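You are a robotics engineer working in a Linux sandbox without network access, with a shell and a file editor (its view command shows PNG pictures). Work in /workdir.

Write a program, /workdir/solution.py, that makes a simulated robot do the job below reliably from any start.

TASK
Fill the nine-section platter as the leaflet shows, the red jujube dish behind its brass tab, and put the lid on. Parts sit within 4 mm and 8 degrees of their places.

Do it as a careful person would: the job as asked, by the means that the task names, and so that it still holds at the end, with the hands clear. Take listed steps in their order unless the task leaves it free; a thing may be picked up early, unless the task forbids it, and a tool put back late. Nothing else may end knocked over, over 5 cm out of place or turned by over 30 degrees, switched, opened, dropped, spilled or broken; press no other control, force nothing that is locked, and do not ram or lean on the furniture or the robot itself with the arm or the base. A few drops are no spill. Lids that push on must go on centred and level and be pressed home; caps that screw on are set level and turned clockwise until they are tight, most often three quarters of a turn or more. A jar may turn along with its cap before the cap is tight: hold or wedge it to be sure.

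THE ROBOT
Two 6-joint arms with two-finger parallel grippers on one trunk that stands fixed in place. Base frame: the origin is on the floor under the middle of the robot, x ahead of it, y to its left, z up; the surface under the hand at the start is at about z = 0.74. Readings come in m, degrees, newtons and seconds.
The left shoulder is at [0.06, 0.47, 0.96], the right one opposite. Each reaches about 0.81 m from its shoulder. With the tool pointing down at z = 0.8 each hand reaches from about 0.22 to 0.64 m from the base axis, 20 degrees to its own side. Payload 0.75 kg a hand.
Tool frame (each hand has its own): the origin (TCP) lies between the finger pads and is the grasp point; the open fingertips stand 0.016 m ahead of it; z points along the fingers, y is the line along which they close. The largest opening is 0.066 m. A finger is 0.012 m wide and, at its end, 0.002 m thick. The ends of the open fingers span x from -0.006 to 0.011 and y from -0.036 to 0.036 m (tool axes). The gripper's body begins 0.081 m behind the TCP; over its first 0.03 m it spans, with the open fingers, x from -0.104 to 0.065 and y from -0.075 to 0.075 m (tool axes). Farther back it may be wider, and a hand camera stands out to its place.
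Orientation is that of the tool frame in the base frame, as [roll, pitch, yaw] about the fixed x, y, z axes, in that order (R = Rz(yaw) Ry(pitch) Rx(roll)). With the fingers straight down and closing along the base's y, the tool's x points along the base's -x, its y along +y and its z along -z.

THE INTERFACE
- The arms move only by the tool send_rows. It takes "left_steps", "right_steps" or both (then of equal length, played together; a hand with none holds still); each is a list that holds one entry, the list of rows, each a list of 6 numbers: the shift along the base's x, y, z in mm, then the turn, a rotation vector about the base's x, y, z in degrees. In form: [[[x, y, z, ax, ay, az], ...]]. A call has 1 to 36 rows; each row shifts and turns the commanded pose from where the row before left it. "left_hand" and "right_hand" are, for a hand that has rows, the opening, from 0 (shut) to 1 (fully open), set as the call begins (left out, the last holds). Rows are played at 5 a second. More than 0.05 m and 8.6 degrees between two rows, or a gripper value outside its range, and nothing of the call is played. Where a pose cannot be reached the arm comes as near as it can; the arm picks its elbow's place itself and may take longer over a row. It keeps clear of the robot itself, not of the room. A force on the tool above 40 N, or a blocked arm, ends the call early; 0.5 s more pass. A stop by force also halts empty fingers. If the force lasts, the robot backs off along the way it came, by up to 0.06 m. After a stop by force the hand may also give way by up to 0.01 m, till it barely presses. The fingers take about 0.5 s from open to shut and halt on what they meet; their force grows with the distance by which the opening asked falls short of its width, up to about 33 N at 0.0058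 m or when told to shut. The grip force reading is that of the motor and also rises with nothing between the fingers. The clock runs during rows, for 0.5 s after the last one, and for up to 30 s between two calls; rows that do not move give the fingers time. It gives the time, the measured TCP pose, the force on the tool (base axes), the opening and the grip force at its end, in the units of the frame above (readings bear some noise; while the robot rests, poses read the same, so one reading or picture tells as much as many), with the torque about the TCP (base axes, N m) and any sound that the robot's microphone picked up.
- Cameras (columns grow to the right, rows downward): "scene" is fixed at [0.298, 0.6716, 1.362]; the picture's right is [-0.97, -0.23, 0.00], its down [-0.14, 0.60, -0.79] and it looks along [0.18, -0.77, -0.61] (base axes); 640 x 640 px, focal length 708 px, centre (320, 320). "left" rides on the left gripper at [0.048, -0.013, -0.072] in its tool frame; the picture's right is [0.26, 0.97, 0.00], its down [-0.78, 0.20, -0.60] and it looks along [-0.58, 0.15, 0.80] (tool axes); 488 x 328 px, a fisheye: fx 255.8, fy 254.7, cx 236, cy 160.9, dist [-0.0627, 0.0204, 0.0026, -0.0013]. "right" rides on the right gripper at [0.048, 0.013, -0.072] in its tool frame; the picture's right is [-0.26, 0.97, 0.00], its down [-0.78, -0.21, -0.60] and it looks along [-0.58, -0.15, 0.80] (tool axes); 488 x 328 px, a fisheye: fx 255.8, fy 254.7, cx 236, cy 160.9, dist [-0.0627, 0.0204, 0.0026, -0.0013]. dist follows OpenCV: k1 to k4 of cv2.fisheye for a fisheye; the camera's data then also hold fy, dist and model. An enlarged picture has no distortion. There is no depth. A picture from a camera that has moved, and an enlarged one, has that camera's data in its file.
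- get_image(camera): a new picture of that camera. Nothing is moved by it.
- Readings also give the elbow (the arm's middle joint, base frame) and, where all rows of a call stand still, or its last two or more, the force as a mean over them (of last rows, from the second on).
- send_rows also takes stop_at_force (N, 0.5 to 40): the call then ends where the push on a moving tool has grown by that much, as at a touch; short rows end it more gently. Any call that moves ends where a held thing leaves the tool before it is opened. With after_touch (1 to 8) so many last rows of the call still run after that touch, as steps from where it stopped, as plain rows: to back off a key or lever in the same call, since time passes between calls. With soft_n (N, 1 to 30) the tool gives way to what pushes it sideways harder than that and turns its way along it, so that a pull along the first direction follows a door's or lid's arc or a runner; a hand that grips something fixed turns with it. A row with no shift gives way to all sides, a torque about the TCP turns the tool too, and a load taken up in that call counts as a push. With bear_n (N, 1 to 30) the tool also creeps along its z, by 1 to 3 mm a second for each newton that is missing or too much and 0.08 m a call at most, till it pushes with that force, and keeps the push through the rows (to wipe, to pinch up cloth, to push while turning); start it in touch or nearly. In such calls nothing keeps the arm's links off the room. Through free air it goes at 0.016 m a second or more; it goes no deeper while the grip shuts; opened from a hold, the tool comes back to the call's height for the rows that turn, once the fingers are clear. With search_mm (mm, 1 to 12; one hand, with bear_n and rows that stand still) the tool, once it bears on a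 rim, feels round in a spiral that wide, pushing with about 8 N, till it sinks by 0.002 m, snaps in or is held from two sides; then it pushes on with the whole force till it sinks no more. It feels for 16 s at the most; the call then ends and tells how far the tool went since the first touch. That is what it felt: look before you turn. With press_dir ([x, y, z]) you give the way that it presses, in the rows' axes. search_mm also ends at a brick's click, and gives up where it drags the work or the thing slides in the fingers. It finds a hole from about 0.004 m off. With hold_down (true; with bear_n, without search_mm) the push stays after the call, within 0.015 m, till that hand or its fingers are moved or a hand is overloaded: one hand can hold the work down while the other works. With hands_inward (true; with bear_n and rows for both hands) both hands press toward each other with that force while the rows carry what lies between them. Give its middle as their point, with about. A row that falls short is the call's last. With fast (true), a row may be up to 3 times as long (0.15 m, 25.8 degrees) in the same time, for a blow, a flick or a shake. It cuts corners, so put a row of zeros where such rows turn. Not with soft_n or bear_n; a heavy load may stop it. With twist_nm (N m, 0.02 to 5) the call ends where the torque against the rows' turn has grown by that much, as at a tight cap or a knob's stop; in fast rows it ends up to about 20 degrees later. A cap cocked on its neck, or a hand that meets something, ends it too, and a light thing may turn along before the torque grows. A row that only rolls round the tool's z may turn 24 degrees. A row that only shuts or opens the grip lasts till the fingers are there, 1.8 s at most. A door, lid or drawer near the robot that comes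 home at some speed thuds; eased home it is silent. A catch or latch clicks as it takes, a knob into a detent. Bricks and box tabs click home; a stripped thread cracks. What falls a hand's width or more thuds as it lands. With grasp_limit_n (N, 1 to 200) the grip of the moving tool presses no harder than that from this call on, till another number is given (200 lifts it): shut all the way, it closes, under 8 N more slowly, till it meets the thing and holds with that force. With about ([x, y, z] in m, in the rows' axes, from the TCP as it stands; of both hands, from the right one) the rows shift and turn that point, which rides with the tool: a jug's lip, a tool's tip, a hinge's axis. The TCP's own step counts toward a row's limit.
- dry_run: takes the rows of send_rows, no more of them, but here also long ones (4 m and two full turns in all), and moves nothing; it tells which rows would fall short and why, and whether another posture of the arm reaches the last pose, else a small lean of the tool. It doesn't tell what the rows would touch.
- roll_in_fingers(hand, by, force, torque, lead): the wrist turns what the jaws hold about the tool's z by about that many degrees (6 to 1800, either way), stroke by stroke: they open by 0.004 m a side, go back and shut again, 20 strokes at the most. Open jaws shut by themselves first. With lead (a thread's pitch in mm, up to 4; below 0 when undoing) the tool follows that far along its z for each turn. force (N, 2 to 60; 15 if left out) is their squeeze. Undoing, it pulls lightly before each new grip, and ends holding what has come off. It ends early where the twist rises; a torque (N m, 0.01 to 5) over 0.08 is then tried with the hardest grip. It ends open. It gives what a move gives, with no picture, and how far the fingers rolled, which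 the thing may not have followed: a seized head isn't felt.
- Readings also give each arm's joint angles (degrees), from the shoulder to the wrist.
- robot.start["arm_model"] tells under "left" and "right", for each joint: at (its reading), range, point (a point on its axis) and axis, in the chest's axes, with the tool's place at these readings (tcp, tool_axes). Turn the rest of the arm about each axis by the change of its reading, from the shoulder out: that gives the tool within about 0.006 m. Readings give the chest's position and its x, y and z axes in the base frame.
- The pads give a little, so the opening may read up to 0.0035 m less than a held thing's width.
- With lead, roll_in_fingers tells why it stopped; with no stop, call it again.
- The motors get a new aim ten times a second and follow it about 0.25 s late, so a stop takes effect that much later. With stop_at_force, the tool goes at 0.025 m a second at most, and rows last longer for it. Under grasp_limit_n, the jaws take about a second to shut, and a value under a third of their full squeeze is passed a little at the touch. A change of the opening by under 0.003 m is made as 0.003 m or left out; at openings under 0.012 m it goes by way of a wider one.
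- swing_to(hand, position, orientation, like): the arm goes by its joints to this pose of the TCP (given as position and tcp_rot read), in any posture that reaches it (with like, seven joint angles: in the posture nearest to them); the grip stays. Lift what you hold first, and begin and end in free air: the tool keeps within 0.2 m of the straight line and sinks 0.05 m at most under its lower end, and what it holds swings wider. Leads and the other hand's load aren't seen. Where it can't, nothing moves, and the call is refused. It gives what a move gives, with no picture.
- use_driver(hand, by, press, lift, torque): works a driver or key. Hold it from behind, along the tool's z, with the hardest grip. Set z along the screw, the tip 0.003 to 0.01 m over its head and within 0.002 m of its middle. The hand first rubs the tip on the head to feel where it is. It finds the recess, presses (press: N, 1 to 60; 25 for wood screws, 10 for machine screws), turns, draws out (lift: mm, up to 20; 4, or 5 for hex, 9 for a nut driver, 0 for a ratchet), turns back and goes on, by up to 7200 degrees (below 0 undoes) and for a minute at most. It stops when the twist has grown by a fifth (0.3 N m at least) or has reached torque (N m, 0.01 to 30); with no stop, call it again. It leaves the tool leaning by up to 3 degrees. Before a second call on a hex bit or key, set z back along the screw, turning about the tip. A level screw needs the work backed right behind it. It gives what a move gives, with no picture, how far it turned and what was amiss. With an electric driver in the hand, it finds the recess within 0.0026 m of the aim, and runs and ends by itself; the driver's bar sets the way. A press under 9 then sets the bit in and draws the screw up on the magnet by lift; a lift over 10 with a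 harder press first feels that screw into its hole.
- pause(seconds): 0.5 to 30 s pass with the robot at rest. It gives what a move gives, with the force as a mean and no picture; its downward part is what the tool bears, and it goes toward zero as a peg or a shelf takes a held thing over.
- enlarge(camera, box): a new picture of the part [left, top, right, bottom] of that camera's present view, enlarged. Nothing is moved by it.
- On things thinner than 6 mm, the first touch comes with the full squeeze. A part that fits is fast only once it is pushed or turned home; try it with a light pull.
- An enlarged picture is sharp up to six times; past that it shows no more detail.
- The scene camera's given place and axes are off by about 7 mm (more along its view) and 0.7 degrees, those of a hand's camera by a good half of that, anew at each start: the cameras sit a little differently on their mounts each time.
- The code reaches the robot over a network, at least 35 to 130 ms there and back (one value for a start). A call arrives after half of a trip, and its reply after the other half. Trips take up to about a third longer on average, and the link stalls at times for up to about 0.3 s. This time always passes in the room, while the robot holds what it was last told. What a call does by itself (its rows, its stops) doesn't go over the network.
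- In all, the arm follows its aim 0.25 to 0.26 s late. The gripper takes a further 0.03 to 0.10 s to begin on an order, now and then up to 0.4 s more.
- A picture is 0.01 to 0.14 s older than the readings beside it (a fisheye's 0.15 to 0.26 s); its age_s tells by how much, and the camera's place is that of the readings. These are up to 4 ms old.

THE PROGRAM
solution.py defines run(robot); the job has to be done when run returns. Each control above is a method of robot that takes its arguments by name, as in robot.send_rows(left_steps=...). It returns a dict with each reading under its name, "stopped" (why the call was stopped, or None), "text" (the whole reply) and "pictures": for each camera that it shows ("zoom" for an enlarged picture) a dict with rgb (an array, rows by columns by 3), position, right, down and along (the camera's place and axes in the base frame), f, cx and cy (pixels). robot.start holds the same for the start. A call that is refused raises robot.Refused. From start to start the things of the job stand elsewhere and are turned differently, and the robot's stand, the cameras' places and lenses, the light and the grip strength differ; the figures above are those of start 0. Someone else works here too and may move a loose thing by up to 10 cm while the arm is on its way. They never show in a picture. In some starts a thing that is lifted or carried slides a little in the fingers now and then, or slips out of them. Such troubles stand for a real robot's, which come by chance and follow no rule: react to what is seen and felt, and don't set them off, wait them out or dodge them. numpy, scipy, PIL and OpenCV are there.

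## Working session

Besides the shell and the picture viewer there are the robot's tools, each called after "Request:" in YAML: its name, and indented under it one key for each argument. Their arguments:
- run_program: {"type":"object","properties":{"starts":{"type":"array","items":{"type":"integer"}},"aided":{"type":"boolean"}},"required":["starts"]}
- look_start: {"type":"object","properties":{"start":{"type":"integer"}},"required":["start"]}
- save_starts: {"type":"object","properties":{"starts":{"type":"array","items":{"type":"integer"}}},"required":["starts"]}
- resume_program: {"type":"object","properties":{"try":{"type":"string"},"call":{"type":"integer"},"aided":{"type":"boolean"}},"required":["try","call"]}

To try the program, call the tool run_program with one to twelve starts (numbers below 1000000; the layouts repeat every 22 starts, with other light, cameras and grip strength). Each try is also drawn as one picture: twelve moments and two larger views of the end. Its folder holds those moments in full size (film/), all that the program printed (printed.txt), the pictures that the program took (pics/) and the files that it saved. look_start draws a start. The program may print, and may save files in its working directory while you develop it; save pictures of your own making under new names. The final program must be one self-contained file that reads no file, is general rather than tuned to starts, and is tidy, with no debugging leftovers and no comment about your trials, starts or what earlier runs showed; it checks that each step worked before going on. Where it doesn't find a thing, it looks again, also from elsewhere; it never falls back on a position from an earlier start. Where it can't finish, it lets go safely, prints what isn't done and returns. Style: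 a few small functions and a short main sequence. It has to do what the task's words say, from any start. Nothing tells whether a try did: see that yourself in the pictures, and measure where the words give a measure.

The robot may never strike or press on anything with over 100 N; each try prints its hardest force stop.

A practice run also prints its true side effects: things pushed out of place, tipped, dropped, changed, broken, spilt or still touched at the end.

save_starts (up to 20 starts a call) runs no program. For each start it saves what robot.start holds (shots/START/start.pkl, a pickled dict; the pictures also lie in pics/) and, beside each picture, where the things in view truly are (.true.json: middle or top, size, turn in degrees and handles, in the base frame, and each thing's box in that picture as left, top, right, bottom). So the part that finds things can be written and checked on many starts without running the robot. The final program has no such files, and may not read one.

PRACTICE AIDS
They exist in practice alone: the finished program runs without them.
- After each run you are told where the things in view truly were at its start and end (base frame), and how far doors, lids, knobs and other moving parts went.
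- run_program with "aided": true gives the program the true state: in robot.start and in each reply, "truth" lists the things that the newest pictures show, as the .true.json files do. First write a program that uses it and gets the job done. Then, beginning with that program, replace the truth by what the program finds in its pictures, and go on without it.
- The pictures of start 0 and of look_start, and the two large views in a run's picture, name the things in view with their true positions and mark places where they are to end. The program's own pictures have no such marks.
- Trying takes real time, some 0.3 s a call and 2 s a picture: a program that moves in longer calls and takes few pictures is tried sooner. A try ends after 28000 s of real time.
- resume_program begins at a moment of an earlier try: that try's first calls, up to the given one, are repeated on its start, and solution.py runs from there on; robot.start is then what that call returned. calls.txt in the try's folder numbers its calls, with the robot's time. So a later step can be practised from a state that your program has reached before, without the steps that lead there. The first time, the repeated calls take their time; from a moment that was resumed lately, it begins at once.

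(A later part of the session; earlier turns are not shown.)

Request:
run_program:
  starts: [1]
  aided: true

```text
start 1: the program ran to its end; ended at 2 s after 13 calls; force stops 0; side effects: none; picture: runs/003_start1/film.png
truly, at the start (base frame, m): eight-sided platter middle [0.533, -0.035, 0.757], turned -95.0 degrees; jujube dish middle [0.525, 0.16, 0.767], turned -87.0 degrees; pine nut dish middle [0.525, -0.23, 0.767], turned -94.0 degrees; pumpkin seed dish middle [0.431, 0.27, 0.767], turned -88.0 degrees; persimmon dish middle [0.431, -0.23, 0.767], turned -87.0 degrees; black bean dish middle [0.619, 0.27, 0.767], turned -94.0 degrees; ginkgo dish middle [0.431, 0.16, 0.767], turned -88.0 degrees; sweet potato dish middle [0.619, -0.23, 0.767], turned -87.0 degrees; chestnut dish middle [0.525, 0.27, 0.767], turned -94.0 degrees; rice sweet dish middle [0.619, 0.16, 0.775], turned -88.0 degrees; platter lid middle [0.528, -0.412, 0.779], turned -87.0 degrees; slim dish tray middle [0.525, -0.23, 0.745], turned -90.0 degrees; wide dish tray middle [0.525, 0.215, 0.745], turned -90.0 degrees
truly, at the end (base frame, m): eight-sided platter middle [0.533, -0.035, 0.757], turned -95.0 degrees; jujube dish middle [0.525, 0.16, 0.767], turned -87.0 degrees; pine nut dish middle [0.525, -0.23, 0.767], turned -94.0 degrees; pumpkin seed dish middle [0.431, 0.27, 0.767], turned -88.0 degrees; persimmon dish middle [0.431, -0.23, 0.767], turned -87.0 degrees; black bean dish middle [0.619, 0.27, 0.767], turned -94.0 degrees; ginkgo dish middle [0.431, 0.16, 0.767], turned -88.0 degrees; sweet potato dish middle [0.619, -0.23, 0.767], turned -87.0 degrees; chestnut dish middle [0.525, 0.27, 0.767], turned -94.0 degrees; rice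 sweet dish middle [0.619, 0.16, 0.775], turned -88.0 degrees; platter lid middle [0.528, -0.412, 0.779], turned -87.0 degrees; wide dish tray middle [0.525, 0.215, 0.745], turned -90.0 degrees; slim dish tray middle [0.525, -0.23, 0.745], turned -90.0 degrees
rray([ 0.9474, -0.3201,  0.    ]), 'down': array([-0.1951, -0.5773, -0.7929]), 'along': array([ 0.2538,  0.7512, -0.6093]), 'f': 3596.6, 'cx': 320.0, 'cy': 640.0, 'age_s': 0.141, 'rgb': (640, 640, 3)}
5.33 times; it has an f, cx and cy of its own
{'position': array([0.3015, 0.047 , 1.0926]), 'right': array([-0.2539,  0.9672,  0.0112]), 'down': array([0.7807, 0.1981, 0.5927]), 'along': array([ 0.571 ,  0.1592, -0.8054]), 'f': 543.3, 'cx': 204.8, 'cy': 286.8, 'age_s': 0.189, 'rgb': (488, 488, 3)}
2.12 times; it has an f, cx and cy of its own
['Refused', '__class__', '__delattr__', '__dict__', '__dir__', '__doc__', '__eq__', '__firstlineno__', '__format__', '__ge__', '__getattr__', '__getattribute__', '__getstate__', '__gt__', '__hash__', '__init__', '__init_subclass__', '__le__', '__lt__', '__module__', '__ne__', '__new__', '__reduce__', '__reduce_ex__', '__repr__', '__setattr__', '__sizeof__', '__static_attributes__', '__str__', '__subclasshook__', '__weakref__', '_answer', '_n', 'start']
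taken dict_keys(['stopped', 'text', 'taken', 'truth', 'pictures'])
clock: 2.3
left_position: [0.3966, 0.0606, 1.0243]
left_tcp_rot: [-180.0, -0.1, 179.9]
left_force: [-4.2, 4.4, -1.8]
left_ft_torque: [-0.02, -0.06, 0.04]
left_grip_width: 0.0659
left_grasp_force: 0.1
left_joint angles: [50.5, 40.4, 0.0, 35.3, 0.1, 104.4, 50.5]
left_elbow: [0.2121, 0.2852, 1.1501]
right_position: [0.3533, -0.2242, 1.0494]
right_tcp_rot: [-179.6, -0.3, 180.0]
right_force: [0.2, -0.5, 0.0]
right_ft_torque: [0.01, -0.02, -0.01]
right_grip_width: 0.0659
right_grasp_force: 0.0
right_joint angles: [40.0, 4.8, 0.0, 86.1, 0.0, 89.7, 39.9]
right_elbow: [0.1248, -0.4161, 1.2539]
left joints allow a turn about the tool's z of: [220.0, -120.0]
chest position: [0.0, -0.0001, 0.96]
chest axes: [[1.0, 0.0, 0.0], [0.0, 1.0, 0.0], [0.0, 0.0, 1.0]] dict_keys(['stopped', 'text', 'clock', 'left_position', 'left_tcp_rot', 'left_force', 'left_ft_torque', 'left_grip_width', 'left_grasp_force', 'left_joint angles', 'left_elbow', 'right_position', 'right_tcp_rot', 'right_force', 'right_ft_torque', 'right_grip_width', 'right_grasp_force', 'right_joint angles', 'right_elbow', "left joints allow a turn about the tool's z of", 'chest position', 'chest axes', 'truth', 'pictures']) dict_keys([])
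left hand would fall short: row 1 (row 1: the arm is stretched; short by 0.409 m and 0.0 degrees; no clear posture reaches the last pose from here) dict_keys(['stopped', 'text', 'left hand would fall short', 'truth', 'pictures'])
```

```bash
cd /workdir; ls runs/003_start1 runs/003_start1/*/; cat runs/003_start1/calls.txt | cut -c1-200; python3 - <<'E'
import cv2,glob,numpy as np
f=sorted(glob.glob('runs/003_start1/pics/*zoom*.png'))
print(f)
ims=[cv2.imread(x) for x in f[:9]]
cv2.imwrite('dev/a.png',np.vstack([np.hstack(ims[1:3]),np.hstack(ims[3:5])]))
cv2.imwrite('dev/b.png',np.vstack([np.hstack(ims[5:7]),np.hstack(ims[7:9])]))
E
```

```text
runs/003_start1:
calls.txt
film
film.png
pics
printed.txt
solution.py

runs/003_start1/film/:
00_0s.png
01_0s.png
02_0s.png
03_0s.png
04_0s.png
05_0s.png
06_2s.png
07_2s.png
08_2s.png
09_2s.png
10_2s.png
11_2s.png

runs/003_start1/pics/:
000_left.json
000_left.png
000_right.json
000_right.png
000_scene.json
000_scene.png
001_zoom.json
001_zoom.png
002_zoom.json
002_zoom.png
003_zoom.json
003_zoom.png
004_zoom.json
004_zoom.png
005_zoom.json
005_zoom.png
006_zoom.json
006_zoom.png
007_zoom.json
007_zoom.png
008_zoom.json
008_zoom.png
009_zoom.json
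009_zoom.png
010_zoom.json
010_zoom.png
011_left.json
011_left.png
1 0.1 s enlarge
2 0.1 s enlarge
3 0.2 s enlarge
4 0.3 s enlarge
5 0.3 s enlarge
6 0.4 s enlarge
7 0.5 s enlarge
8 0.6 s enlarge
9 0.6 s enlarge
10 0.7 s enlarge
11 0.8 s get_image
12 2.3 s send_rows
13 2.4 s dry_run
['runs/003_start1/pics/001_zoom.png', 'runs/003_start1/pics/002_zoom.png', 'runs/003_start1/pics/003_zoom.png', 'runs/003_start1/pics/004_zoom.png', 'runs/003_start1/pics/005_zoom.png', 'runs/003_start1/pics/006_zoom.png', 'runs/003_start1/pics/007_zoom.png', 'runs/003_start1/pics/008_zoom.png', 'runs/003_start1/pics/009_zoom.png', 'runs/003_start1/pics/010_zoom.png']
```

View /workdir/dev/a.png

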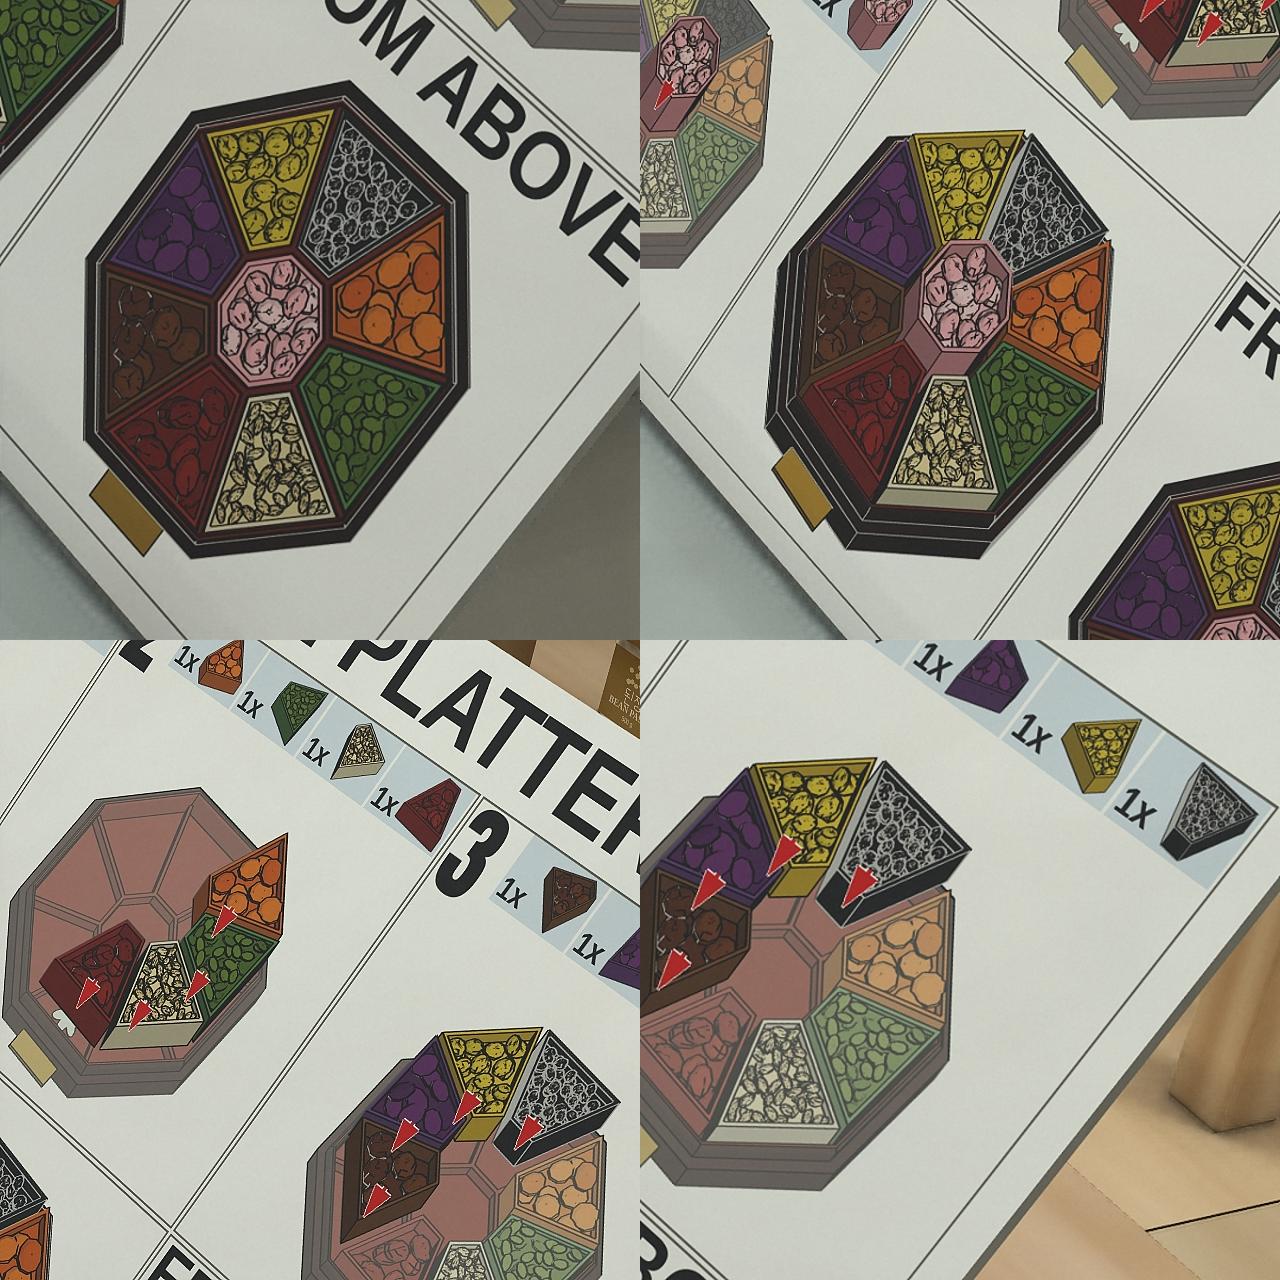

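View /workdir/dev/b.png

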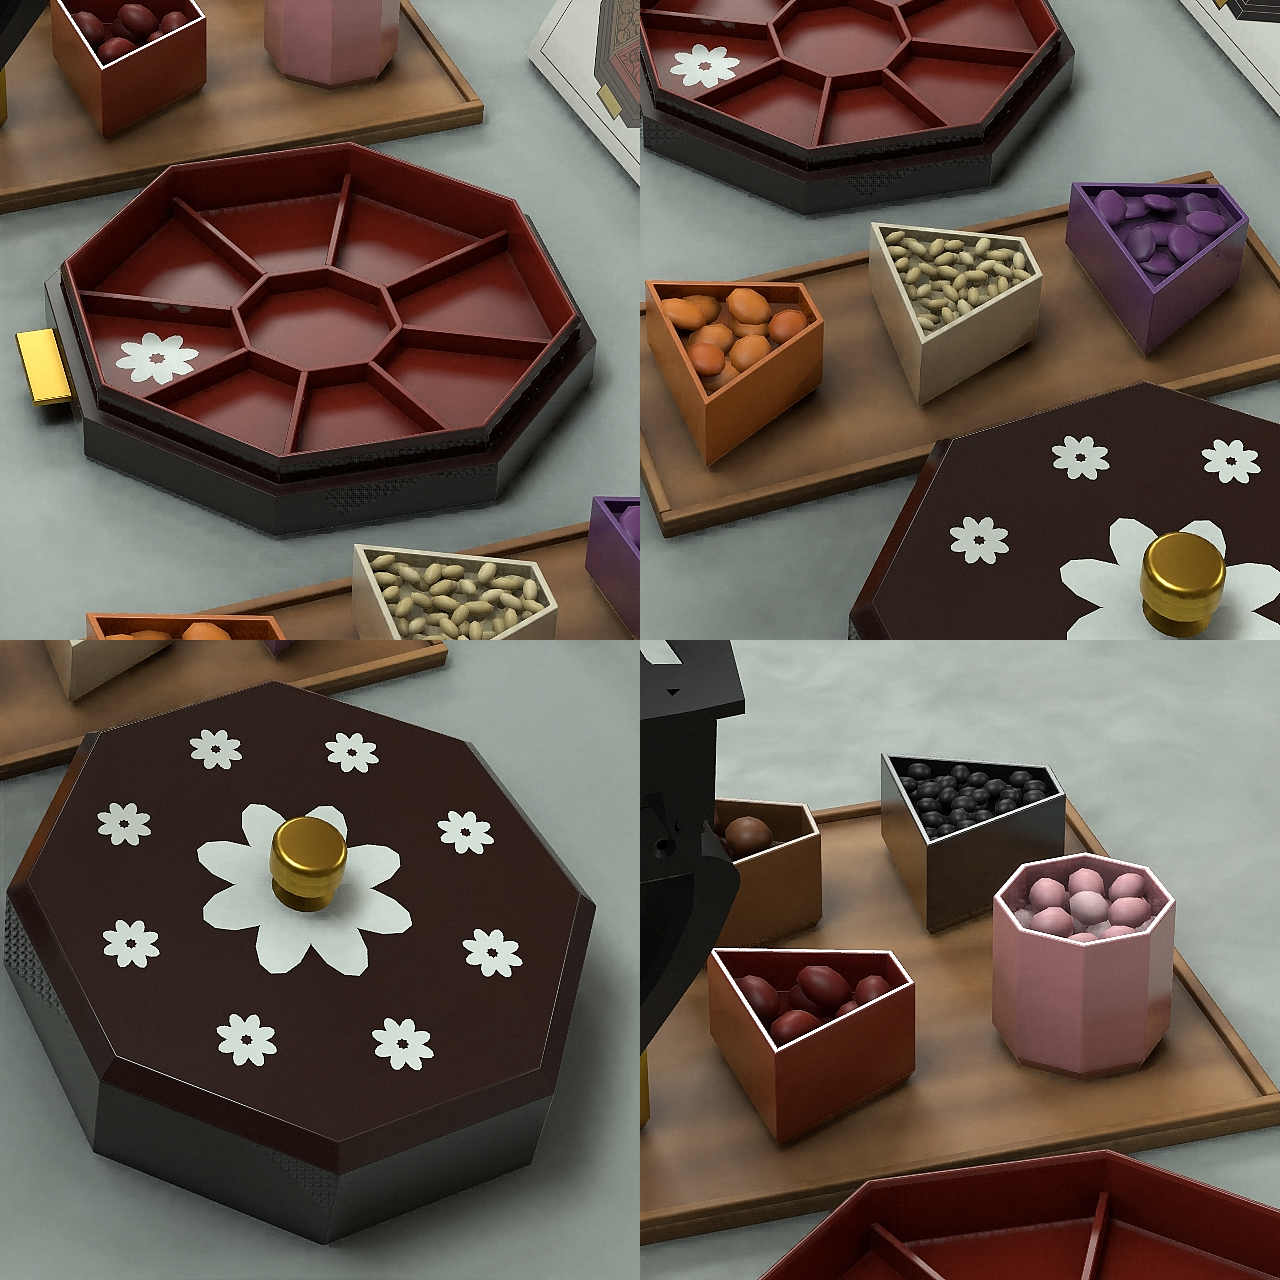

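```bash
cd /workdir; cat > dev/common.py <<'E'
import pickle, json, numpy as np, cv2
def S(i): return pickle.load(open(f'/workdir/shots/{i}/start.pkl','rb'))
def truth(i):
    t={}
    for j in (i,i%22,i%22+22):
        try:
            for c in ('scene','left','right'):
                for x in json.load(open(f'/workdir/shots/{j}/pics/000_{c}.true.json'))['things']: t.setdefault(x['name'],x)
        except FileNotFoundError: pass
    return t
def loadpic(path):
    p=json.load(open(path[:-4]+'.json'))
    for k in ('position','right','down','along','dist'):
        if k in p: p[k]=np.array(p[k])
    p['rgb']=cv2.imread(path)[...,::-1].copy()
    return p
def proj(p,X):
    R=np.stack([p['right'],p['down'],p['along']],1)
    c=(np.asarray(X,float)-p['position'])@R
    if 'dist' in p:
        r=np.hypot(c[...,0],c[...,1]); th=np.arctan2(r,c[...,2]); k=p['dist']
        d=th*(1+th**2*(k[0]+th**2*(k[1]+th**2*(k[2]+th**2*k[3]))))/np.maximum(r,1e-9)
        return np.stack([p['cx']+p['f']*d*c[...,0],p['cy']+p['fy']*d*c[...,1]],-1)
    return np.stack([p['cx']+p['f']*c[...,0]/c[...,2],p['cy']+p['f']*c[...,1]/c[...,2]],-1)
def topview(p,z=0.74,x=(0.0,0.95),y=(-0.65,0.55),res=0.003):
    xs=np.arange(x[1],x[0],-res); ys=np.arange(y[1],y[0],-res)
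    X=np.stack(np.broadcast_arrays(xs[:,None],ys[None,:],z),-1)
    uv=proj(p,X).astype(np.float32)
    return cv2.remap(p['rgb'],uv[...,0],uv[...,1],cv2.INTER_LINEAR)
def grid(ims,n):
    h=max(i.shape[0] for i in ims); w=max(i.shape[1] for i in ims)
    ims=[cv2.copyMakeBorder(i,0,h-i.shape[0],0,w-i.shape[1],0) for i in ims]
    while len(ims)%n: ims.append(np.zeros_like(ims[0]))
    return np.vstack([np.hstack(ims[i:i+n]) for i in range(0,len(ims),n)])
def save(name,im): cv2.imwrite('/workdir/dev/'+name,np.ascontiguousarray(im[...,::-1]))
E
cat > dev/t1.py <<'E'
from common import *
ims=[]
for i in range(22):
    im=topview(S(i)['pictures']['scene'],x=(0.1,1.05),y=(-0.6,0.5),res=0.0035).copy()
    for x in (0.2,0.3): cv2.line(im,(0,int((1.05-x)/0.0035)),(400,int((1.05-x)/0.0035)),(255,0,255),1)
    cv2.putText(im,str(i),(5,20),0,0.7,(255,255,0),2)
    ims.append(im)
save('a.png',grid(ims,6))
E
cd dev; python3 t1.py
```

```text
(no output)
```

View /workdir/dev/a.png

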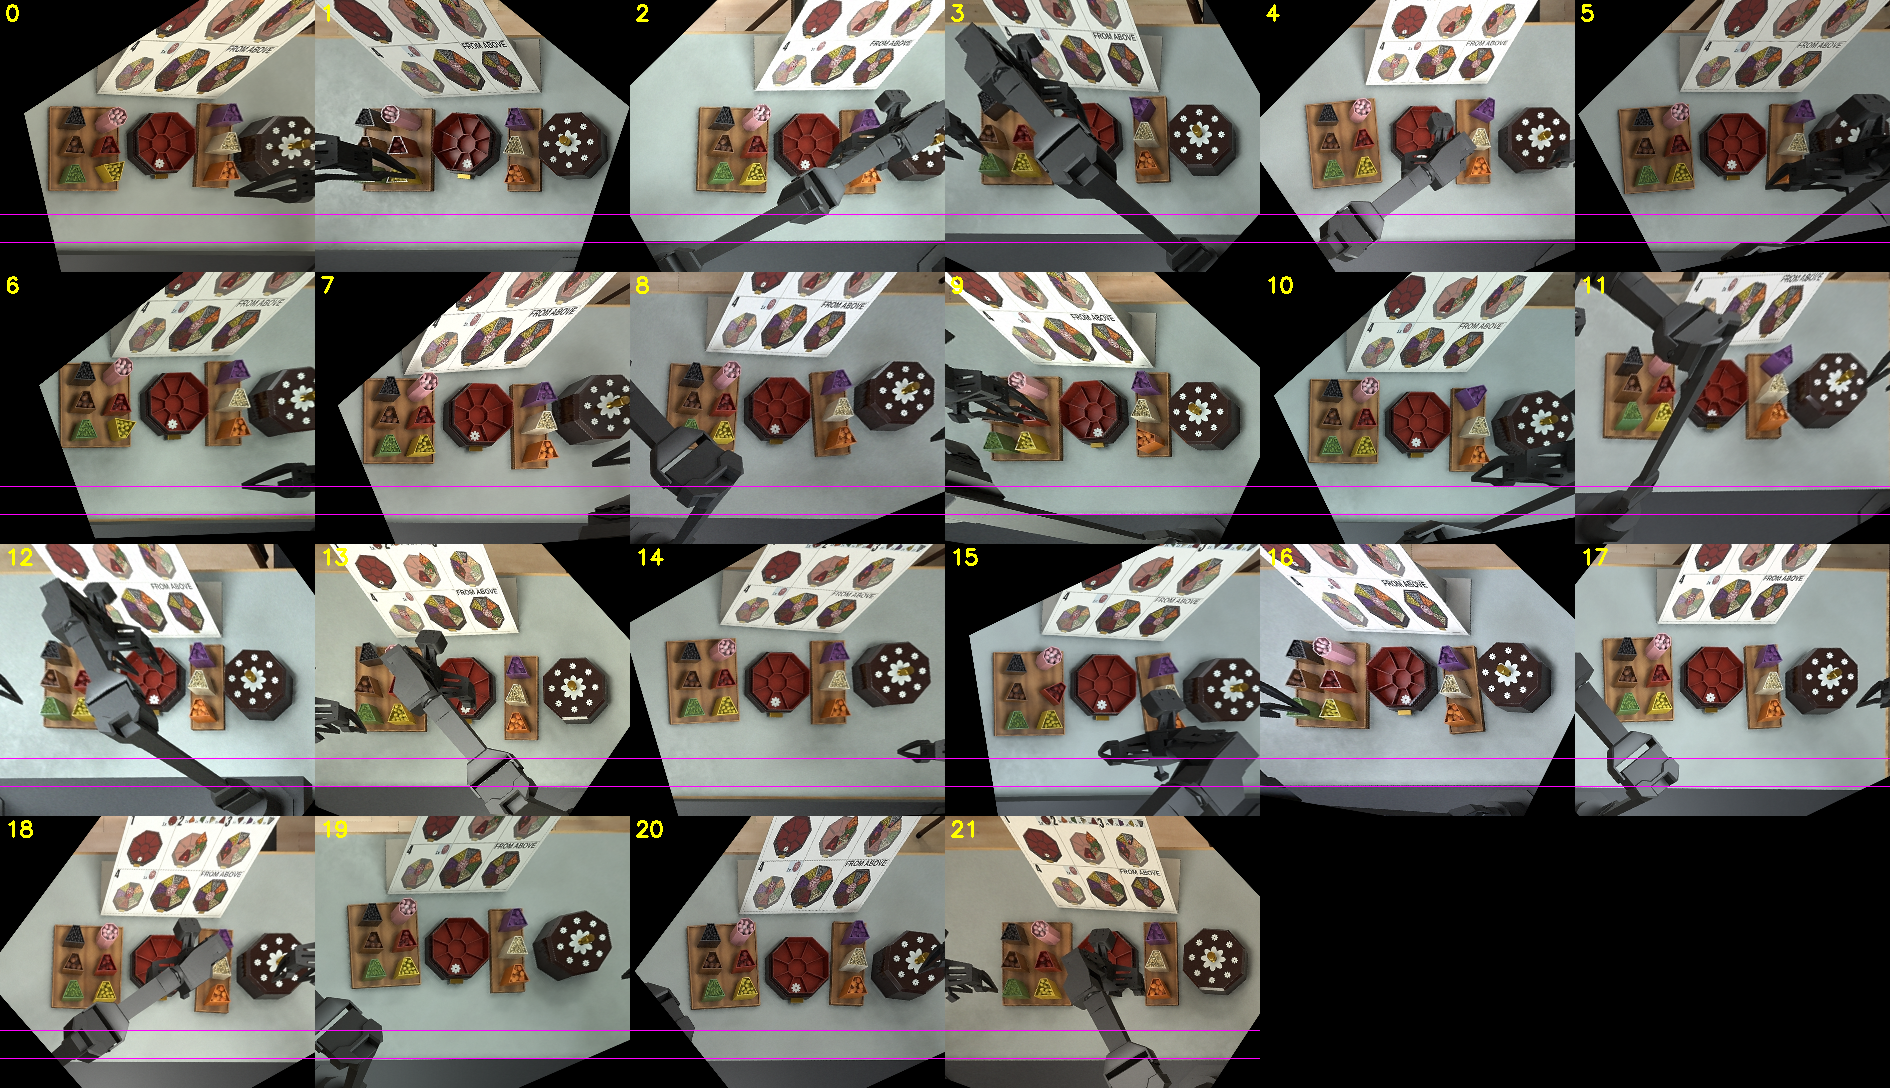

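```bash
cd /workdir/dev; cat > geo1.py <<'E'
from common import *
from scipy.optimize import least_squares
from scipy.spatial.transform import Rotation as Rot
P={k:loadpic(f'/workdir/runs/003_start1/pics/00{k}_zoom.png') for k in (6,7,8,9)}
def octv(a,k,z): 
    r=a/np.cos(np.pi/8); t=np.pi/8+k*np.pi/4
    return np.array([r*np.cos(t),r*np.sin(t),z])
def W(pose,v):
    c,s=np.cos(pose[2]),np.sin(pose[2]); return np.array([pose[0]+c*v[0]-s*v[1],pose[1]+s*v[0]+c*v[1],0.74+v[2]])
# platter: vertex k at angle 22.5+45k ; camera looks toward +y, right = +x
obs=[]
for k,uv in zip((1,0,7,6,5,4,3,2),[(349,143),(518,200),(578,322),(487,426),(279,454),(98,388),(63,264),(172,172)]): obs.append((6,'pl','lipo','liph',k,uv))
for k,uv in zip((7,6,5,4,3),[(596,342),(497,457),(277,496),(84,423),(45,280)]): obs.append((6,'pl','A','shh',k,uv))
for k,uv in zip((7,6,5,4),[(592,385),(495,498),(277,536),(85,460)]): obs.append((6,'pl','A','zero',k,uv))
for k,uv in zip((1,0,7,6,5,4,3,2),[(331,269),(387,284),(402,326),(373,363),(303,371),(246,351),(236,310),(266,276)]): obs.append((6,'pl','ring','ribh',k,uv))
for k,uv in zip((1,0,2),[(347,175),(505,233),(176,200)]): obs.append((6,'pl','lipi','ribh',k,uv))
for k,uv in zip((7,6,5,4,3),[(595,268),(553,460),(338,535),(100,440),(6,252)]): pass
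names=['lipo','liph','shh','ring','ribh','lipi']
x0=np.r_[0.098,0.034,0.022,0.031,0.014,0.095, 0.541,-0.036,np.radians(-5)]
def res(x):
    d=dict(zip(names,x)); d['A']=0.104; d['zero']=0
    return np.concatenate([proj(P[p],W(x[6:9],octv(d[a],k,d[z])))-uv for p,o,a,z,k,uv in obs])
def res2(x):
    global P
    Q=dict(P[6]); old=P[6]
    R=Rot.from_rotvec(x[10:13]).as_matrix()
    for k in('right','down','along'): Q[k]=R@Q[k]
    Q['position']=Q['position']+[0,0,x[9]]
    P[6]=Q; r=res(x); P[6]=old
    return np.r_[r,x[10:13]/0.012,x[9]/0.007,(x[6:8]-x0[6:8])/0.007]
s=least_squares(res2,np.r_[x0,0,0,0,0])
print(dict(zip(names,np.round(s.x*1000,1))),s.x[6:],np.round(s.fun,1))
E
python3 geo1.py
```

```text
{'lipo': np.float64(96.7), 'liph': np.float64(32.3), 'shh': np.float64(21.0), 'ring': np.float64(32.4), 'ribh': np.float64(18.1), 'lipi': np.float64(92.9)} [ 0.54782296 -0.02325545 -0.08785399 -0.00798697  0.01904113 -0.00910854
  0.00483223] [ 1.8  2.  -1.7  1.8  1.  -6.1 -1.1  1.   0.7  4.9  2.7 -1.5  0.2  0.6
 -2.1 -2.9  0.6 -1.9  0.6  3.8 -0.8 -0.4  0.5 -6.2  0.5  4.8  0.3 -4.1
 -0.7  4.4 -1.4  1.5  1.2 -1.9 -2.3 -2.4 -1.9  3.2  1.2  0.4 -2.4 -1.1
  2.2  0.6  1.4 -1.8 -3.9 -0.8  0.1 -0.6  1.7  2.4  1.6 -0.6 -0.1  0.8
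  1.6 -0.8  0.4 -1.1  1.   1.8]
```

```bash
cd /workdir; cat > solution.py <<'E'
import numpy as np, pickle
from scipy.spatial.transform import Rotation as Rot
def Rt(yaw,lean=0):
    return (Rot.from_euler('z',yaw,degrees=True)*Rot.from_euler('y',180-0,degrees=True)*Rot.from_euler('y',-lean,degrees=True)).as_matrix()
def run(robot):
    st={'r':robot.start}; log=[]
    cmd={h:(np.array(robot.start[h+'_position']),Rot.from_euler('xyz',robot.start[h+'_tcp_rot'],degrees=True).as_matrix()) for h in('left','right')}
    def show(h,tag):
        r=st['r']; p=np.array(r[h+'_position']); R=Rot.from_euler('xyz',r[h+'_tcp_rot'],degrees=True).as_matrix()
        print(tag,h,'t',r['clock'],'err',np.round((p-cmd[h][0])*1000,1),np.round(Rot.from_matrix(R@cmd[h][1].T).as_rotvec(degrees=True),1),'F',r[h+'_force'],'q',r[h+'_joint angles'],r['stopped'] or '')
    def go(h,p,R,step=25,hold=1,tag='',**kw):
        d=(np.array(p)-cmd[h][0])*1000; w=Rot.from_matrix(R@cmd[h][1].T).as_rotvec(degrees=True)
        n=int(max(1,np.ceil(np.linalg.norm(d)/step),np.ceil(np.linalg.norm(w)/6)))
        rows=[list(map(float,np.r_[d,w]/n))]*n+[[0]*6]*hold
        st['r']=robot.send_rows(**{h+'_steps':[rows]},**kw); cmd[h]=(np.array(p,float),R); show(h,tag)
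    def pic(h,tag,box=None):
        r=robot.enlarge(camera=h,box=box) if box else robot.get_image(camera=h)
        p=r['pictures']['zoom' if box else h]
        log.append((tag,h,p,{k:v for k,v in st['r'].items() if k!='pictures'},r.get('truth')))
    h='right'
    go(h,[0.40,-0.22,0.90],Rt(0),tag='a'); pic(h,'a')
    for i in range(3): go(h,cmd[h][0],cmd[h][1],tag='still')
    for d in ([1,0,0],[1,0,0],[1,0,0],[2,0,0],[2,0,0],[-2,0,0],[-2,0,0],[-2,0,0],[-2,0,0],[0,2,0],[0,2,0],[0,2,0],[0,2,0],[0,-2,0],[0,-2,0],[0,-2,0],[0,-2,0],[0,0,2],[0,0,2],[0,0,2],[0,0,2],[0,0,-2],[0,0,-2],[0,0,-2],[0,0,-2],[0,0,-2],[0,0,-2]):
        go(h,cmd[h][0]+np.array(d)/1000,cmd[h][1],tag=str(d))
    for k,(p,y,l) in enumerate([([0.431,-0.23,0.84],90,0),([0.431,-0.23,0.82],0,0),([0.525,-0.23,0.84],90,0),([0.525,-0.23,0.84],-90,0),([0.60,-0.23,0.84],20,25),([0.50,-0.41,0.88],0,0),([0.50,-0.41,0.88],70,0),([0.48,-0.09,0.87],45,20),([0.44,-0.05,0.82],45,20),([0.40,-0.05,0.86],0,0),([0.30,-0.2,0.86],0,0)]):
        if k==5: go(h,cmd[h][0]+[0,0,0.06],cmd[h][1])
        go(h,p,Rt(y,l),tag=f'R{k}',hold=2); pic(h,f'R{k}'); pic(h,f'R{k}z',[72,0,400,328])
    go(h,cmd[h][0],cmd[h][1],hold=4,right_hand=0.0); pic(h,'Rshut'); pic(h,'Rshutz',[150,80,320,250])
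    go(h,cmd[h][0],cmd[h][1],hold=4,right_hand=0.5); pic(h,'Rhalf'); print(st['r']['right_grip_width'])
    go(h,[0.3,-0.4,0.95],Rt(0),right_hand=1.0)
    h='left'
    for k,(p,y,l) in enumerate([([0.431,0.16,0.86],-90,0),([0.525,0.16,0.84],-90,0),([0.525,0.27,0.84],0,0),([0.61,0.16,0.86],-30,25),([0.61,0.27,0.84],0,25),([0.50,0.02,0.86],-45,25),([0.30,0.2,0.86],0,0)]):
        go(h,p,Rt(y,l),tag=f'L{k}',hold=2); pic(h,f'L{k}'); pic(h,f'L{k}z',[72,0,400,328])
    go(h,cmd[h][0],cmd[h][1],hold=4,left_hand=0.0); pic(h,'Lshut')
    pickle.dump(log,open('log.pkl','wb'))
E
python3 -c "
from solution import *
print(Rt(0).round(2)); print(Rt(0,25).round(2))"
```

```text
[[-1.  0.  0.]
 [ 0.  1.  0.]
 [-0.  0. -1.]]
[[-0.91  0.    0.42]
 [ 0.    1.    0.  ]
 [-0.42  0.   -0.91]]
```

Request:
run_program:
  starts: [1]
  aided: true

```text
start 1: the program ran to its end; ended at 104 s after 95 calls; force stops 0; side effects: none; picture: runs/004_start1/film.png
truly, at the start (base frame, m): eight-sided platter middle [0.533, -0.035, 0.757], turned -95.0 degrees; jujube dish middle [0.525, 0.16, 0.767], turned -87.0 degrees; pine nut dish middle [0.525, -0.23, 0.767], turned -94.0 degrees; pumpkin seed dish middle [0.431, 0.27, 0.767], turned -88.0 degrees; persimmon dish middle [0.431, -0.23, 0.767], turned -87.0 degrees; black bean dish middle [0.619, 0.27, 0.767], turned -94.0 degrees; ginkgo dish middle [0.431, 0.16, 0.767], turned -88.0 degrees; sweet potato dish middle [0.619, -0.23, 0.767], turned -87.0 degrees; chestnut dish middle [0.525, 0.27, 0.767], turned -94.0 degrees; rice sweet dish middle [0.619, 0.16, 0.775], turned -88.0 degrees; platter lid middle [0.528, -0.412, 0.779], turned -87.0 degrees; slim dish tray middle [0.525, -0.23, 0.745],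 turned -90.0 degrees; wide dish tray middle [0.525, 0.215, 0.745], turned -90.0 degrees
truly, at the end (base frame, m): eight-sided platter middle [0.533, -0.035, 0.757], turned -95.0 degrees; jujube dish middle [0.525, 0.16, 0.767], turned -87.0 degrees; pine nut dish middle [0.525, -0.23, 0.767], turned -94.0 degrees; pumpkin seed dish middle [0.431, 0.27, 0.767], turned -88.0 degrees; persimmon dish middle [0.431, -0.23, 0.767], turned -87.0 degrees; black bean dish middle [0.619, 0.27, 0.767], turned -94.0 degrees; ginkgo dish middle [0.431, 0.16, 0.767], turned -88.0 degrees; sweet potato dish middle [0.619, -0.23, 0.767], turned -87.0 degrees; chestnut dish middle [0.525, 0.27, 0.767], turned -94.0 degrees; rice sweet dish middle [0.619, 0.16, 0.775], turned -88.0 degrees; platter lid middle [0.528, -0.412, 0.779], turned -87.0 degrees; wide dish tray middle [0.525, 0.215, 0.745], turned -90.0 degrees; slim dish tray middle [0.525, -0.23, 0.745], turned -90.0 degrees
7, 0.1, 54.2, 32.6] 
R2 right t 43.2 err [-3.2 -1.5  2.4] [ 0.5  1.4 -0.2] F [-4.5, -2.2, 0.0] q [26.9, 41.2, 0.0, 69.1, 1.1, 70.7, -63.3] 
R3 right t 50.3 err [-3.7 -3.3 -3.2] [-1.2  0.4 -0.1] F [-1.2, -0.8, -0.1] q [27.5, 41.2, 0.0, 70.3, -0.9, 69.3, 117.9] 
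R4 right t 55.2 err [ -7.2  -3.1 -19.5] [-0.3  2.   0.3] F [4.0, 1.2, -1.6] q [24.4, 40.9, 0.0, 77.7, -1.8, 38.5, 5.3] 
 right t 56.7 err [ -6.8  -3.3 -26.3] [-0.4  2.4  0.3] F [-0.1, -0.5, -2.1] q [24.3, 36.6, 0.0, 74.3, -1.6, 46.5, 4.9] 
R5 right t 59.5 err [-2.6  1.1 -9.4] [ 0.4  1.3 -0. ] F [3.4, 0.7, -0.3] q [7.7, 24.7, 0.0, 92.6, 0.6, 64.0, 7.4] 
R6 right t 63.0 err [-5.8 -0.8 -6.4] [ 0.7  2.5 -0.3] F [-0.1, -0.2, -1.1] q [7.3, 24.5, 0.0, 92.2, 1.1, 65.7, -62.9] 
R7 right t 66.7 err [-4.3 -5.3  0.9] [0.3 1.  0.1] F [-2.7, -2.4, 0.5] q [41.3, 34.0, 0.0, 78.9, 2.9, 47.8, -5.3] 
R8 right t 68.5 err [-0.7 -2.7  5.4] [0.7 0.5 0.1] F [1.1, 0.4, 1.2] q [47.8, 38.3, 0.0, 80.8, -0.3, 40.7, 3.0] 
R9 right t 71.5 err [-0.4 -3.1  1.2] [ 0.1 -0.4 -0.1] F [-3.7, -3.7, -0.2] q [50.9, 42.7, 0.0, 62.6, -0.2, 74.5, 51.0] 
R10 right t 74.2 err [-1.6 -2.4 -5.9] [-1.   0.6 -0.1] F [1.2, 3.2, -1.0] q [48.4, 13.2, 0.0, 114.9, -0.2, 53.1, 48.5] 
 right t 76.3 err [-1.6 -2.7 -5.7] [-0.9  0.7  0.1] F [2.1, 2.7, -1.7] q [48.3, 13.1, 0.0, 115.0, -0.1, 53.1, 48.2] 
 right t 78.2 err [-1.9 -2.5 -5.5] [-0.8  0.7 -0.2] F [1.6, 2.2, -0.6] q [48.3, 13.0, 0.0, 115.0, 0.1, 53.1, 48.5] 
0.033
 right t 80.8 err [ 0.8 -0.9  0.2] [ 0.3  0.2 -0.2] F [3.1, 0.7, -0.9] q [15.7, -16.2, 0.0, 128.7, 0.4, 67.6, 15.7] 
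L0 left t 84.8 err [-2.4  0.9 10.5] [-0.7  1.4 -0. ] F [0.5, -1.0, 0.5] q [39.4, 31.3, 0.0, 81.3, 1.5, 68.1, -51.2] 
L1 left t 86.6 err [-5.8  0.2  5.9] [-0.5  2.   0.1] F [-5.2, 2.9, 0.1] q [33.5, 49.2, 0.0, 53.3, 1.5, 78.9, -56.8] 
L2 left t 90.7 err [ -6.8   0.9 -13.2] [-0.1  1.9 -0.5] F [5.1, -2.1, -1.4] q [23.1, 38.9, 0.0, 76.6, 1.0, 66.2, 22.2] 
L3 left t 93.2 err [-5.8  5.7  2.8] [-0.5  1.2 -0.4] F [-3.9, 1.9, 2.0] q [28.7, 45.0, 0.0, 61.4, 2.1, 49.5, -2.6] 
L4 left t 95.3 err [ -8.8   1.4 -18.4] [-0.1  2.2 -0.6] F [5.2, -2.4, -2.0] q [23.0, 40.7, 0.0, 77.8, -12.9, 41.0, 30.6] 
L5 left t 98.6 err [-1.8  4.1  2.5] [-0.6  0.7 -0.3] F [-4.0, 4.4, 0.2] q [45.2, 45.0, 0.0, 61.8, 1.2, 48.4, -0.6] 
L6 left t 101.9 err [-2.9  2.6 -2. ] [ 0.2  0.5 -0.5] F [1.8, -3.1, -0.4] q [48.3, 12.2, 0.0, 115.4, 0.3, 52.9, 47.6] 
 left t 104.0 err [-3.8  3.6 -1.9] [0.3 0.5 0.2] F [2.9, -2.3, -0.7] q [48.3, 12.0, 0.0, 115.6, 0.3, 53.0, 48.3]
```

```bash
cd /workdir; head -36 runs/004_start1/printed.txt | cut -c1-150; cd dev; python3 - <<'E'
from common import *
log=pickle.load(open('../runs/004_start1/log.pkl','rb'))
d={t:p for t,h,p,r,tr in log}
save('a.png',grid([d[k]['rgb'] for k in ('R0','R1','R2','R3','R4','R5','R7','R8','R9','Rshut','L1','L3')],3))
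E
```

```text
a right t 2.2 err [-2.9 -1.3  4.7] [ 0.5 -0.6  0.1] F [-0.5, -0.9, 0.8] q [36.4, 16.8, 0.0, 98.0, 0.1, 64.4, 36.2] 
still right t 3.2 err [-3.  -1.8  3.7] [ 0.5 -0.5  0.1] F [-0.6, -0.4, 1.5] q [36.3, 16.9, 0.0, 98.0, 0.1, 64.4, 36.1] 
still right t 4.2 err [-3.  -1.8  3.5] [ 0.5 -0.5  0.1] F [-1.6, 0.0, 0.3] q [36.3, 16.9, 0.0, 98.0, 0.1, 64.4, 36.1] 
still right t 5.1 err [-3.  -1.9  3.4] [ 0.5 -0.5  0.1] F [-0.3, -1.1, 1.1] q [36.3, 16.9, 0.0, 98.0, 0.2, 64.4, 36.1] 
[1, 0, 0] right t 6.1 err [-3.6 -2.2  2.5] [ 0.4 -0.3  0.1] F [-3.0, -1.7, 0.0] q [36.2, 17.1, 0.0, 98.0, 0.2, 64.5, 36.0] 
[1, 0, 0] right t 7.0 err [-3.1 -2.3  1.7] [ 0.4 -0.4  0.1] F [-2.9, -1.8, 0.2] q [36.1, 17.3, 0.0, 97.7, 0.2, 64.5, 35.9] 
[1, 0, 0] right t 8.0 err [-3.9 -1.9  2.4] [ 0.4 -0.4  0.1] F [-1.9, -1.9, -0.7] q [36.1, 17.4, 0.0, 97.5, 0.2, 64.6, 35.9] 
[2, 0, 0] right t 9.0 err [-3.  -1.4  2.8] [ 0.4 -0.4  0.1] F [-2.4, -1.5, 0.7] q [35.9, 17.7, 0.0, 96.9, 0.2, 64.9, 35.7] 
[2, 0, 0] right t 9.9 err [-3.7 -1.7  1.5] [ 0.4 -0.3  0.1] F [-2.7, -1.9, 0.0] q [35.8, 18.1, 0.0, 96.6, 0.2, 64.9, 35.6] 
[-2, 0, 0] right t 10.9 err [-1.7 -1.7  1.5] [ 0.4 -0.3  0.1] F [-1.0, 0.1, 1.1] q [35.8, 18.1, 0.0, 96.6, 0.2, 64.9, 35.6] 
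[-2, 0, 0] right t 11.8 err [ 0.1 -1.6  1.4] [ 0.4 -0.3  0.1] F [-0.2, 0.1, 0.3] q [35.8, 18.1, 0.0, 96.6, 0.2, 64.9, 35.6] 
[-2, 0, 0] right t 12.8 err [ 0.2 -2.4 -0.1] [0.1 0.  0.1] F [2.2, 1.1, 1.1] q [35.9, 18.1, 0.0, 97.0, 0.2, 64.9, 35.6] 
[-2, 0, 0] right t 13.8 err [-0.6 -2.  -1.9] [-0.1  0.3  0.2] F [2.4, 1.3, 0.6] q [36.1, 18.1, 0.0, 97.4, 0.2, 64.9, 35.8] 
[0, 2, 0] right t 14.7 err [-0.8 -3.5 -2. ] [-0.1  0.3  0.2] F [0.6, 0.3, -0.2] q [36.2, 18.1, 0.0, 97.4, 0.2, 64.9, 35.9] 
[0, 2, 0] right t 15.7 err [-2.2 -3.7 -1.9] [-0.1  0.3  0.2] F [-0.6, -0.1, -0.3] q [36.5, 18.1, 0.0, 97.4, 0.2, 64.9, 36.2] 
[0, 2, 0] right t 16.7 err [-2.9 -4.2 -1.5] [-0.   0.2  0.1] F [-2.4, -1.9, -1.1] q [36.8, 18.1, 0.0, 97.3, 0.2, 64.9, 36.5] 
[0, 2, 0] right t 17.6 err [-2.2 -3.8 -0.1] [0.2 0.  0.1] F [-0.4, -2.0, -0.8] q [37.0, 18.1, 0.0, 97.0, 0.2, 64.9, 36.8] 
[0, -2, 0] right t 18.6 err [-2.1 -1.6  0. ] [0.2 0.  0.1] F [0.7, 0.4, 0.3] q [37.0, 18.1, 0.0, 96.9, 0.2, 64.9, 36.8] 
[0, -2, 0] right t 19.5 err [-1.2 -1.2  0. ] [ 0.2  0.  -0. ] F [0.1, 0.5, 0.3] q [36.8, 18.1, 0.0, 96.9, 0.2, 64.9, 36.6] 
[0, -2, 0] right t 20.5 err [-1.   0.3 -0.1] [0.2 0.  0.1] F [0.9, 0.7, 0.5] q [36.7, 18.1, 0.0, 97.0, 0.2, 64.9, 36.5] 
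[0, -2, 0] right t 21.4 err [-1.6  0.1 -1.5] [-0.   0.3  0.1] F [1.9, 1.1, -0.3] q [36.5, 18.1, 0.0, 97.3, 0.2, 64.9, 36.3] 
[0, 0, 2] right t 22.4 err [-1.6  0.  -3.6] [-0.   0.3  0.1] F [1.7, 1.2, 0.0] q [36.5, 18.1, 0.0, 97.3, 0.2, 64.9, 36.2] 
[0, 0, 2] right t 23.4 err [-1.8 -1.4 -5.4] [-0.2  0.5  0.1] F [0.8, 0.3, -1.3] q [36.3, 18.1, 0.0, 97.3, 0.2, 65.2, 36.1] 
[0, 0, 2] right t 24.3 err [-2.5 -1.9 -7.3] [-0.3  0.7  0.1] F [0.9, 0.6, -1.0] q [36.3, 18.1, 0.0, 97.3, 0.2, 65.5, 36.1] 
[0, 0, 2] right t 25.3 err [-3.3 -2.6 -9. ] [-0.5  1.   0.1] F [-0.2, -0.3, -2.3] q [36.3, 18.0, 0.0, 97.2, 0.2, 65.9, 36.1] 
[0, 0, -2] right t 26.3 err [-3.2 -2.5 -6.7] [-0.5  1.   0.1] F [0.7, 1.1, -0.5] q [36.3, 18.0, 0.0, 97.2, 0.2, 65.9, 36.1] 
[0, 0, -2] right t 27.2 err [-2.6 -2.2 -4.6] [-0.3  0.8  0.1] F [1.6, 1.3, -0.5] q [36.3, 18.0, 0.0, 97.2, 0.2, 65.6, 36.1] 
[0, 0, -2] right t 28.2 err [-1.8 -1.6 -2.7] [-0.2  0.5  0.1] F [2.4, 1.7, 0.6] q [36.3, 18.0, 0.0, 97.3, 0.2, 65.3, 36.1] 
[0, 0, -2] right t 29.1 err [-1.7 -1.5 -1. ] [-0.1  0.4  0.1] F [1.8, 1.7, 1.0] q [36.3, 18.0, 0.0, 97.3, 0.2, 65.1, 36.1] 
[0, 0, -2] right t 30.1 err [-1.5 -1.3  0.3] [-0.   0.2  0.1] F [0.8, 1.2, 1.2] q [36.3, 18.0, 0.0, 97.5, 0.2, 64.7, 36.1] 
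[0, 0, -2] right t 31.1 err [-1.4 -1.3  1.2] [ 0.1  0.1 -0. ] F [1.6, 1.6, 0.8] q [36.3, 18.0, 0.0, 97.8, 0.2, 64.3, 36.1] 
R0 right t 35.0 err [-6.  -3.1  2.8] [-0.   1.7  0. ] F [-2.5, -2.1, 0.1] q [32.6, 26.3, 0.0, 95.9, 1.0, 59.2, -58.0] 
R1 right t 39.1 err [-1.7 -3.4  5.8] [ 0.4 -0.5 -0.1] F [-1.6, -0.1, 0.9] q [32.6, 27.5, 0.0, 97.7, 0.1, 54.2, 32.6] 
R2 right t 43.2 err [-3.2 -1.5  2.4] [ 0.5  1.4 -0.2] F [-4.5, -2.2, 0.0] q [26.9, 41.2, 0.0, 69.1, 1.1, 70.7, -63.3] 
R3 right t 50.3 err [-3.7 -3.3 -3.2] [-1.2  0.4 -0.1] F [-1.2, -0.8, -0.1] q [27.5, 41.2, 0.0, 70.3, -0.9, 69.3, 117.9] 
R4 right t 55.2 err [ -7.2  -3.1 -19.5] [-0.3  2.   0.3] F [4.0, 1.2, -1.6] q [24.4, 40.9, 0.0, 77.7, -1.8, 38.5, 5.3] 
```

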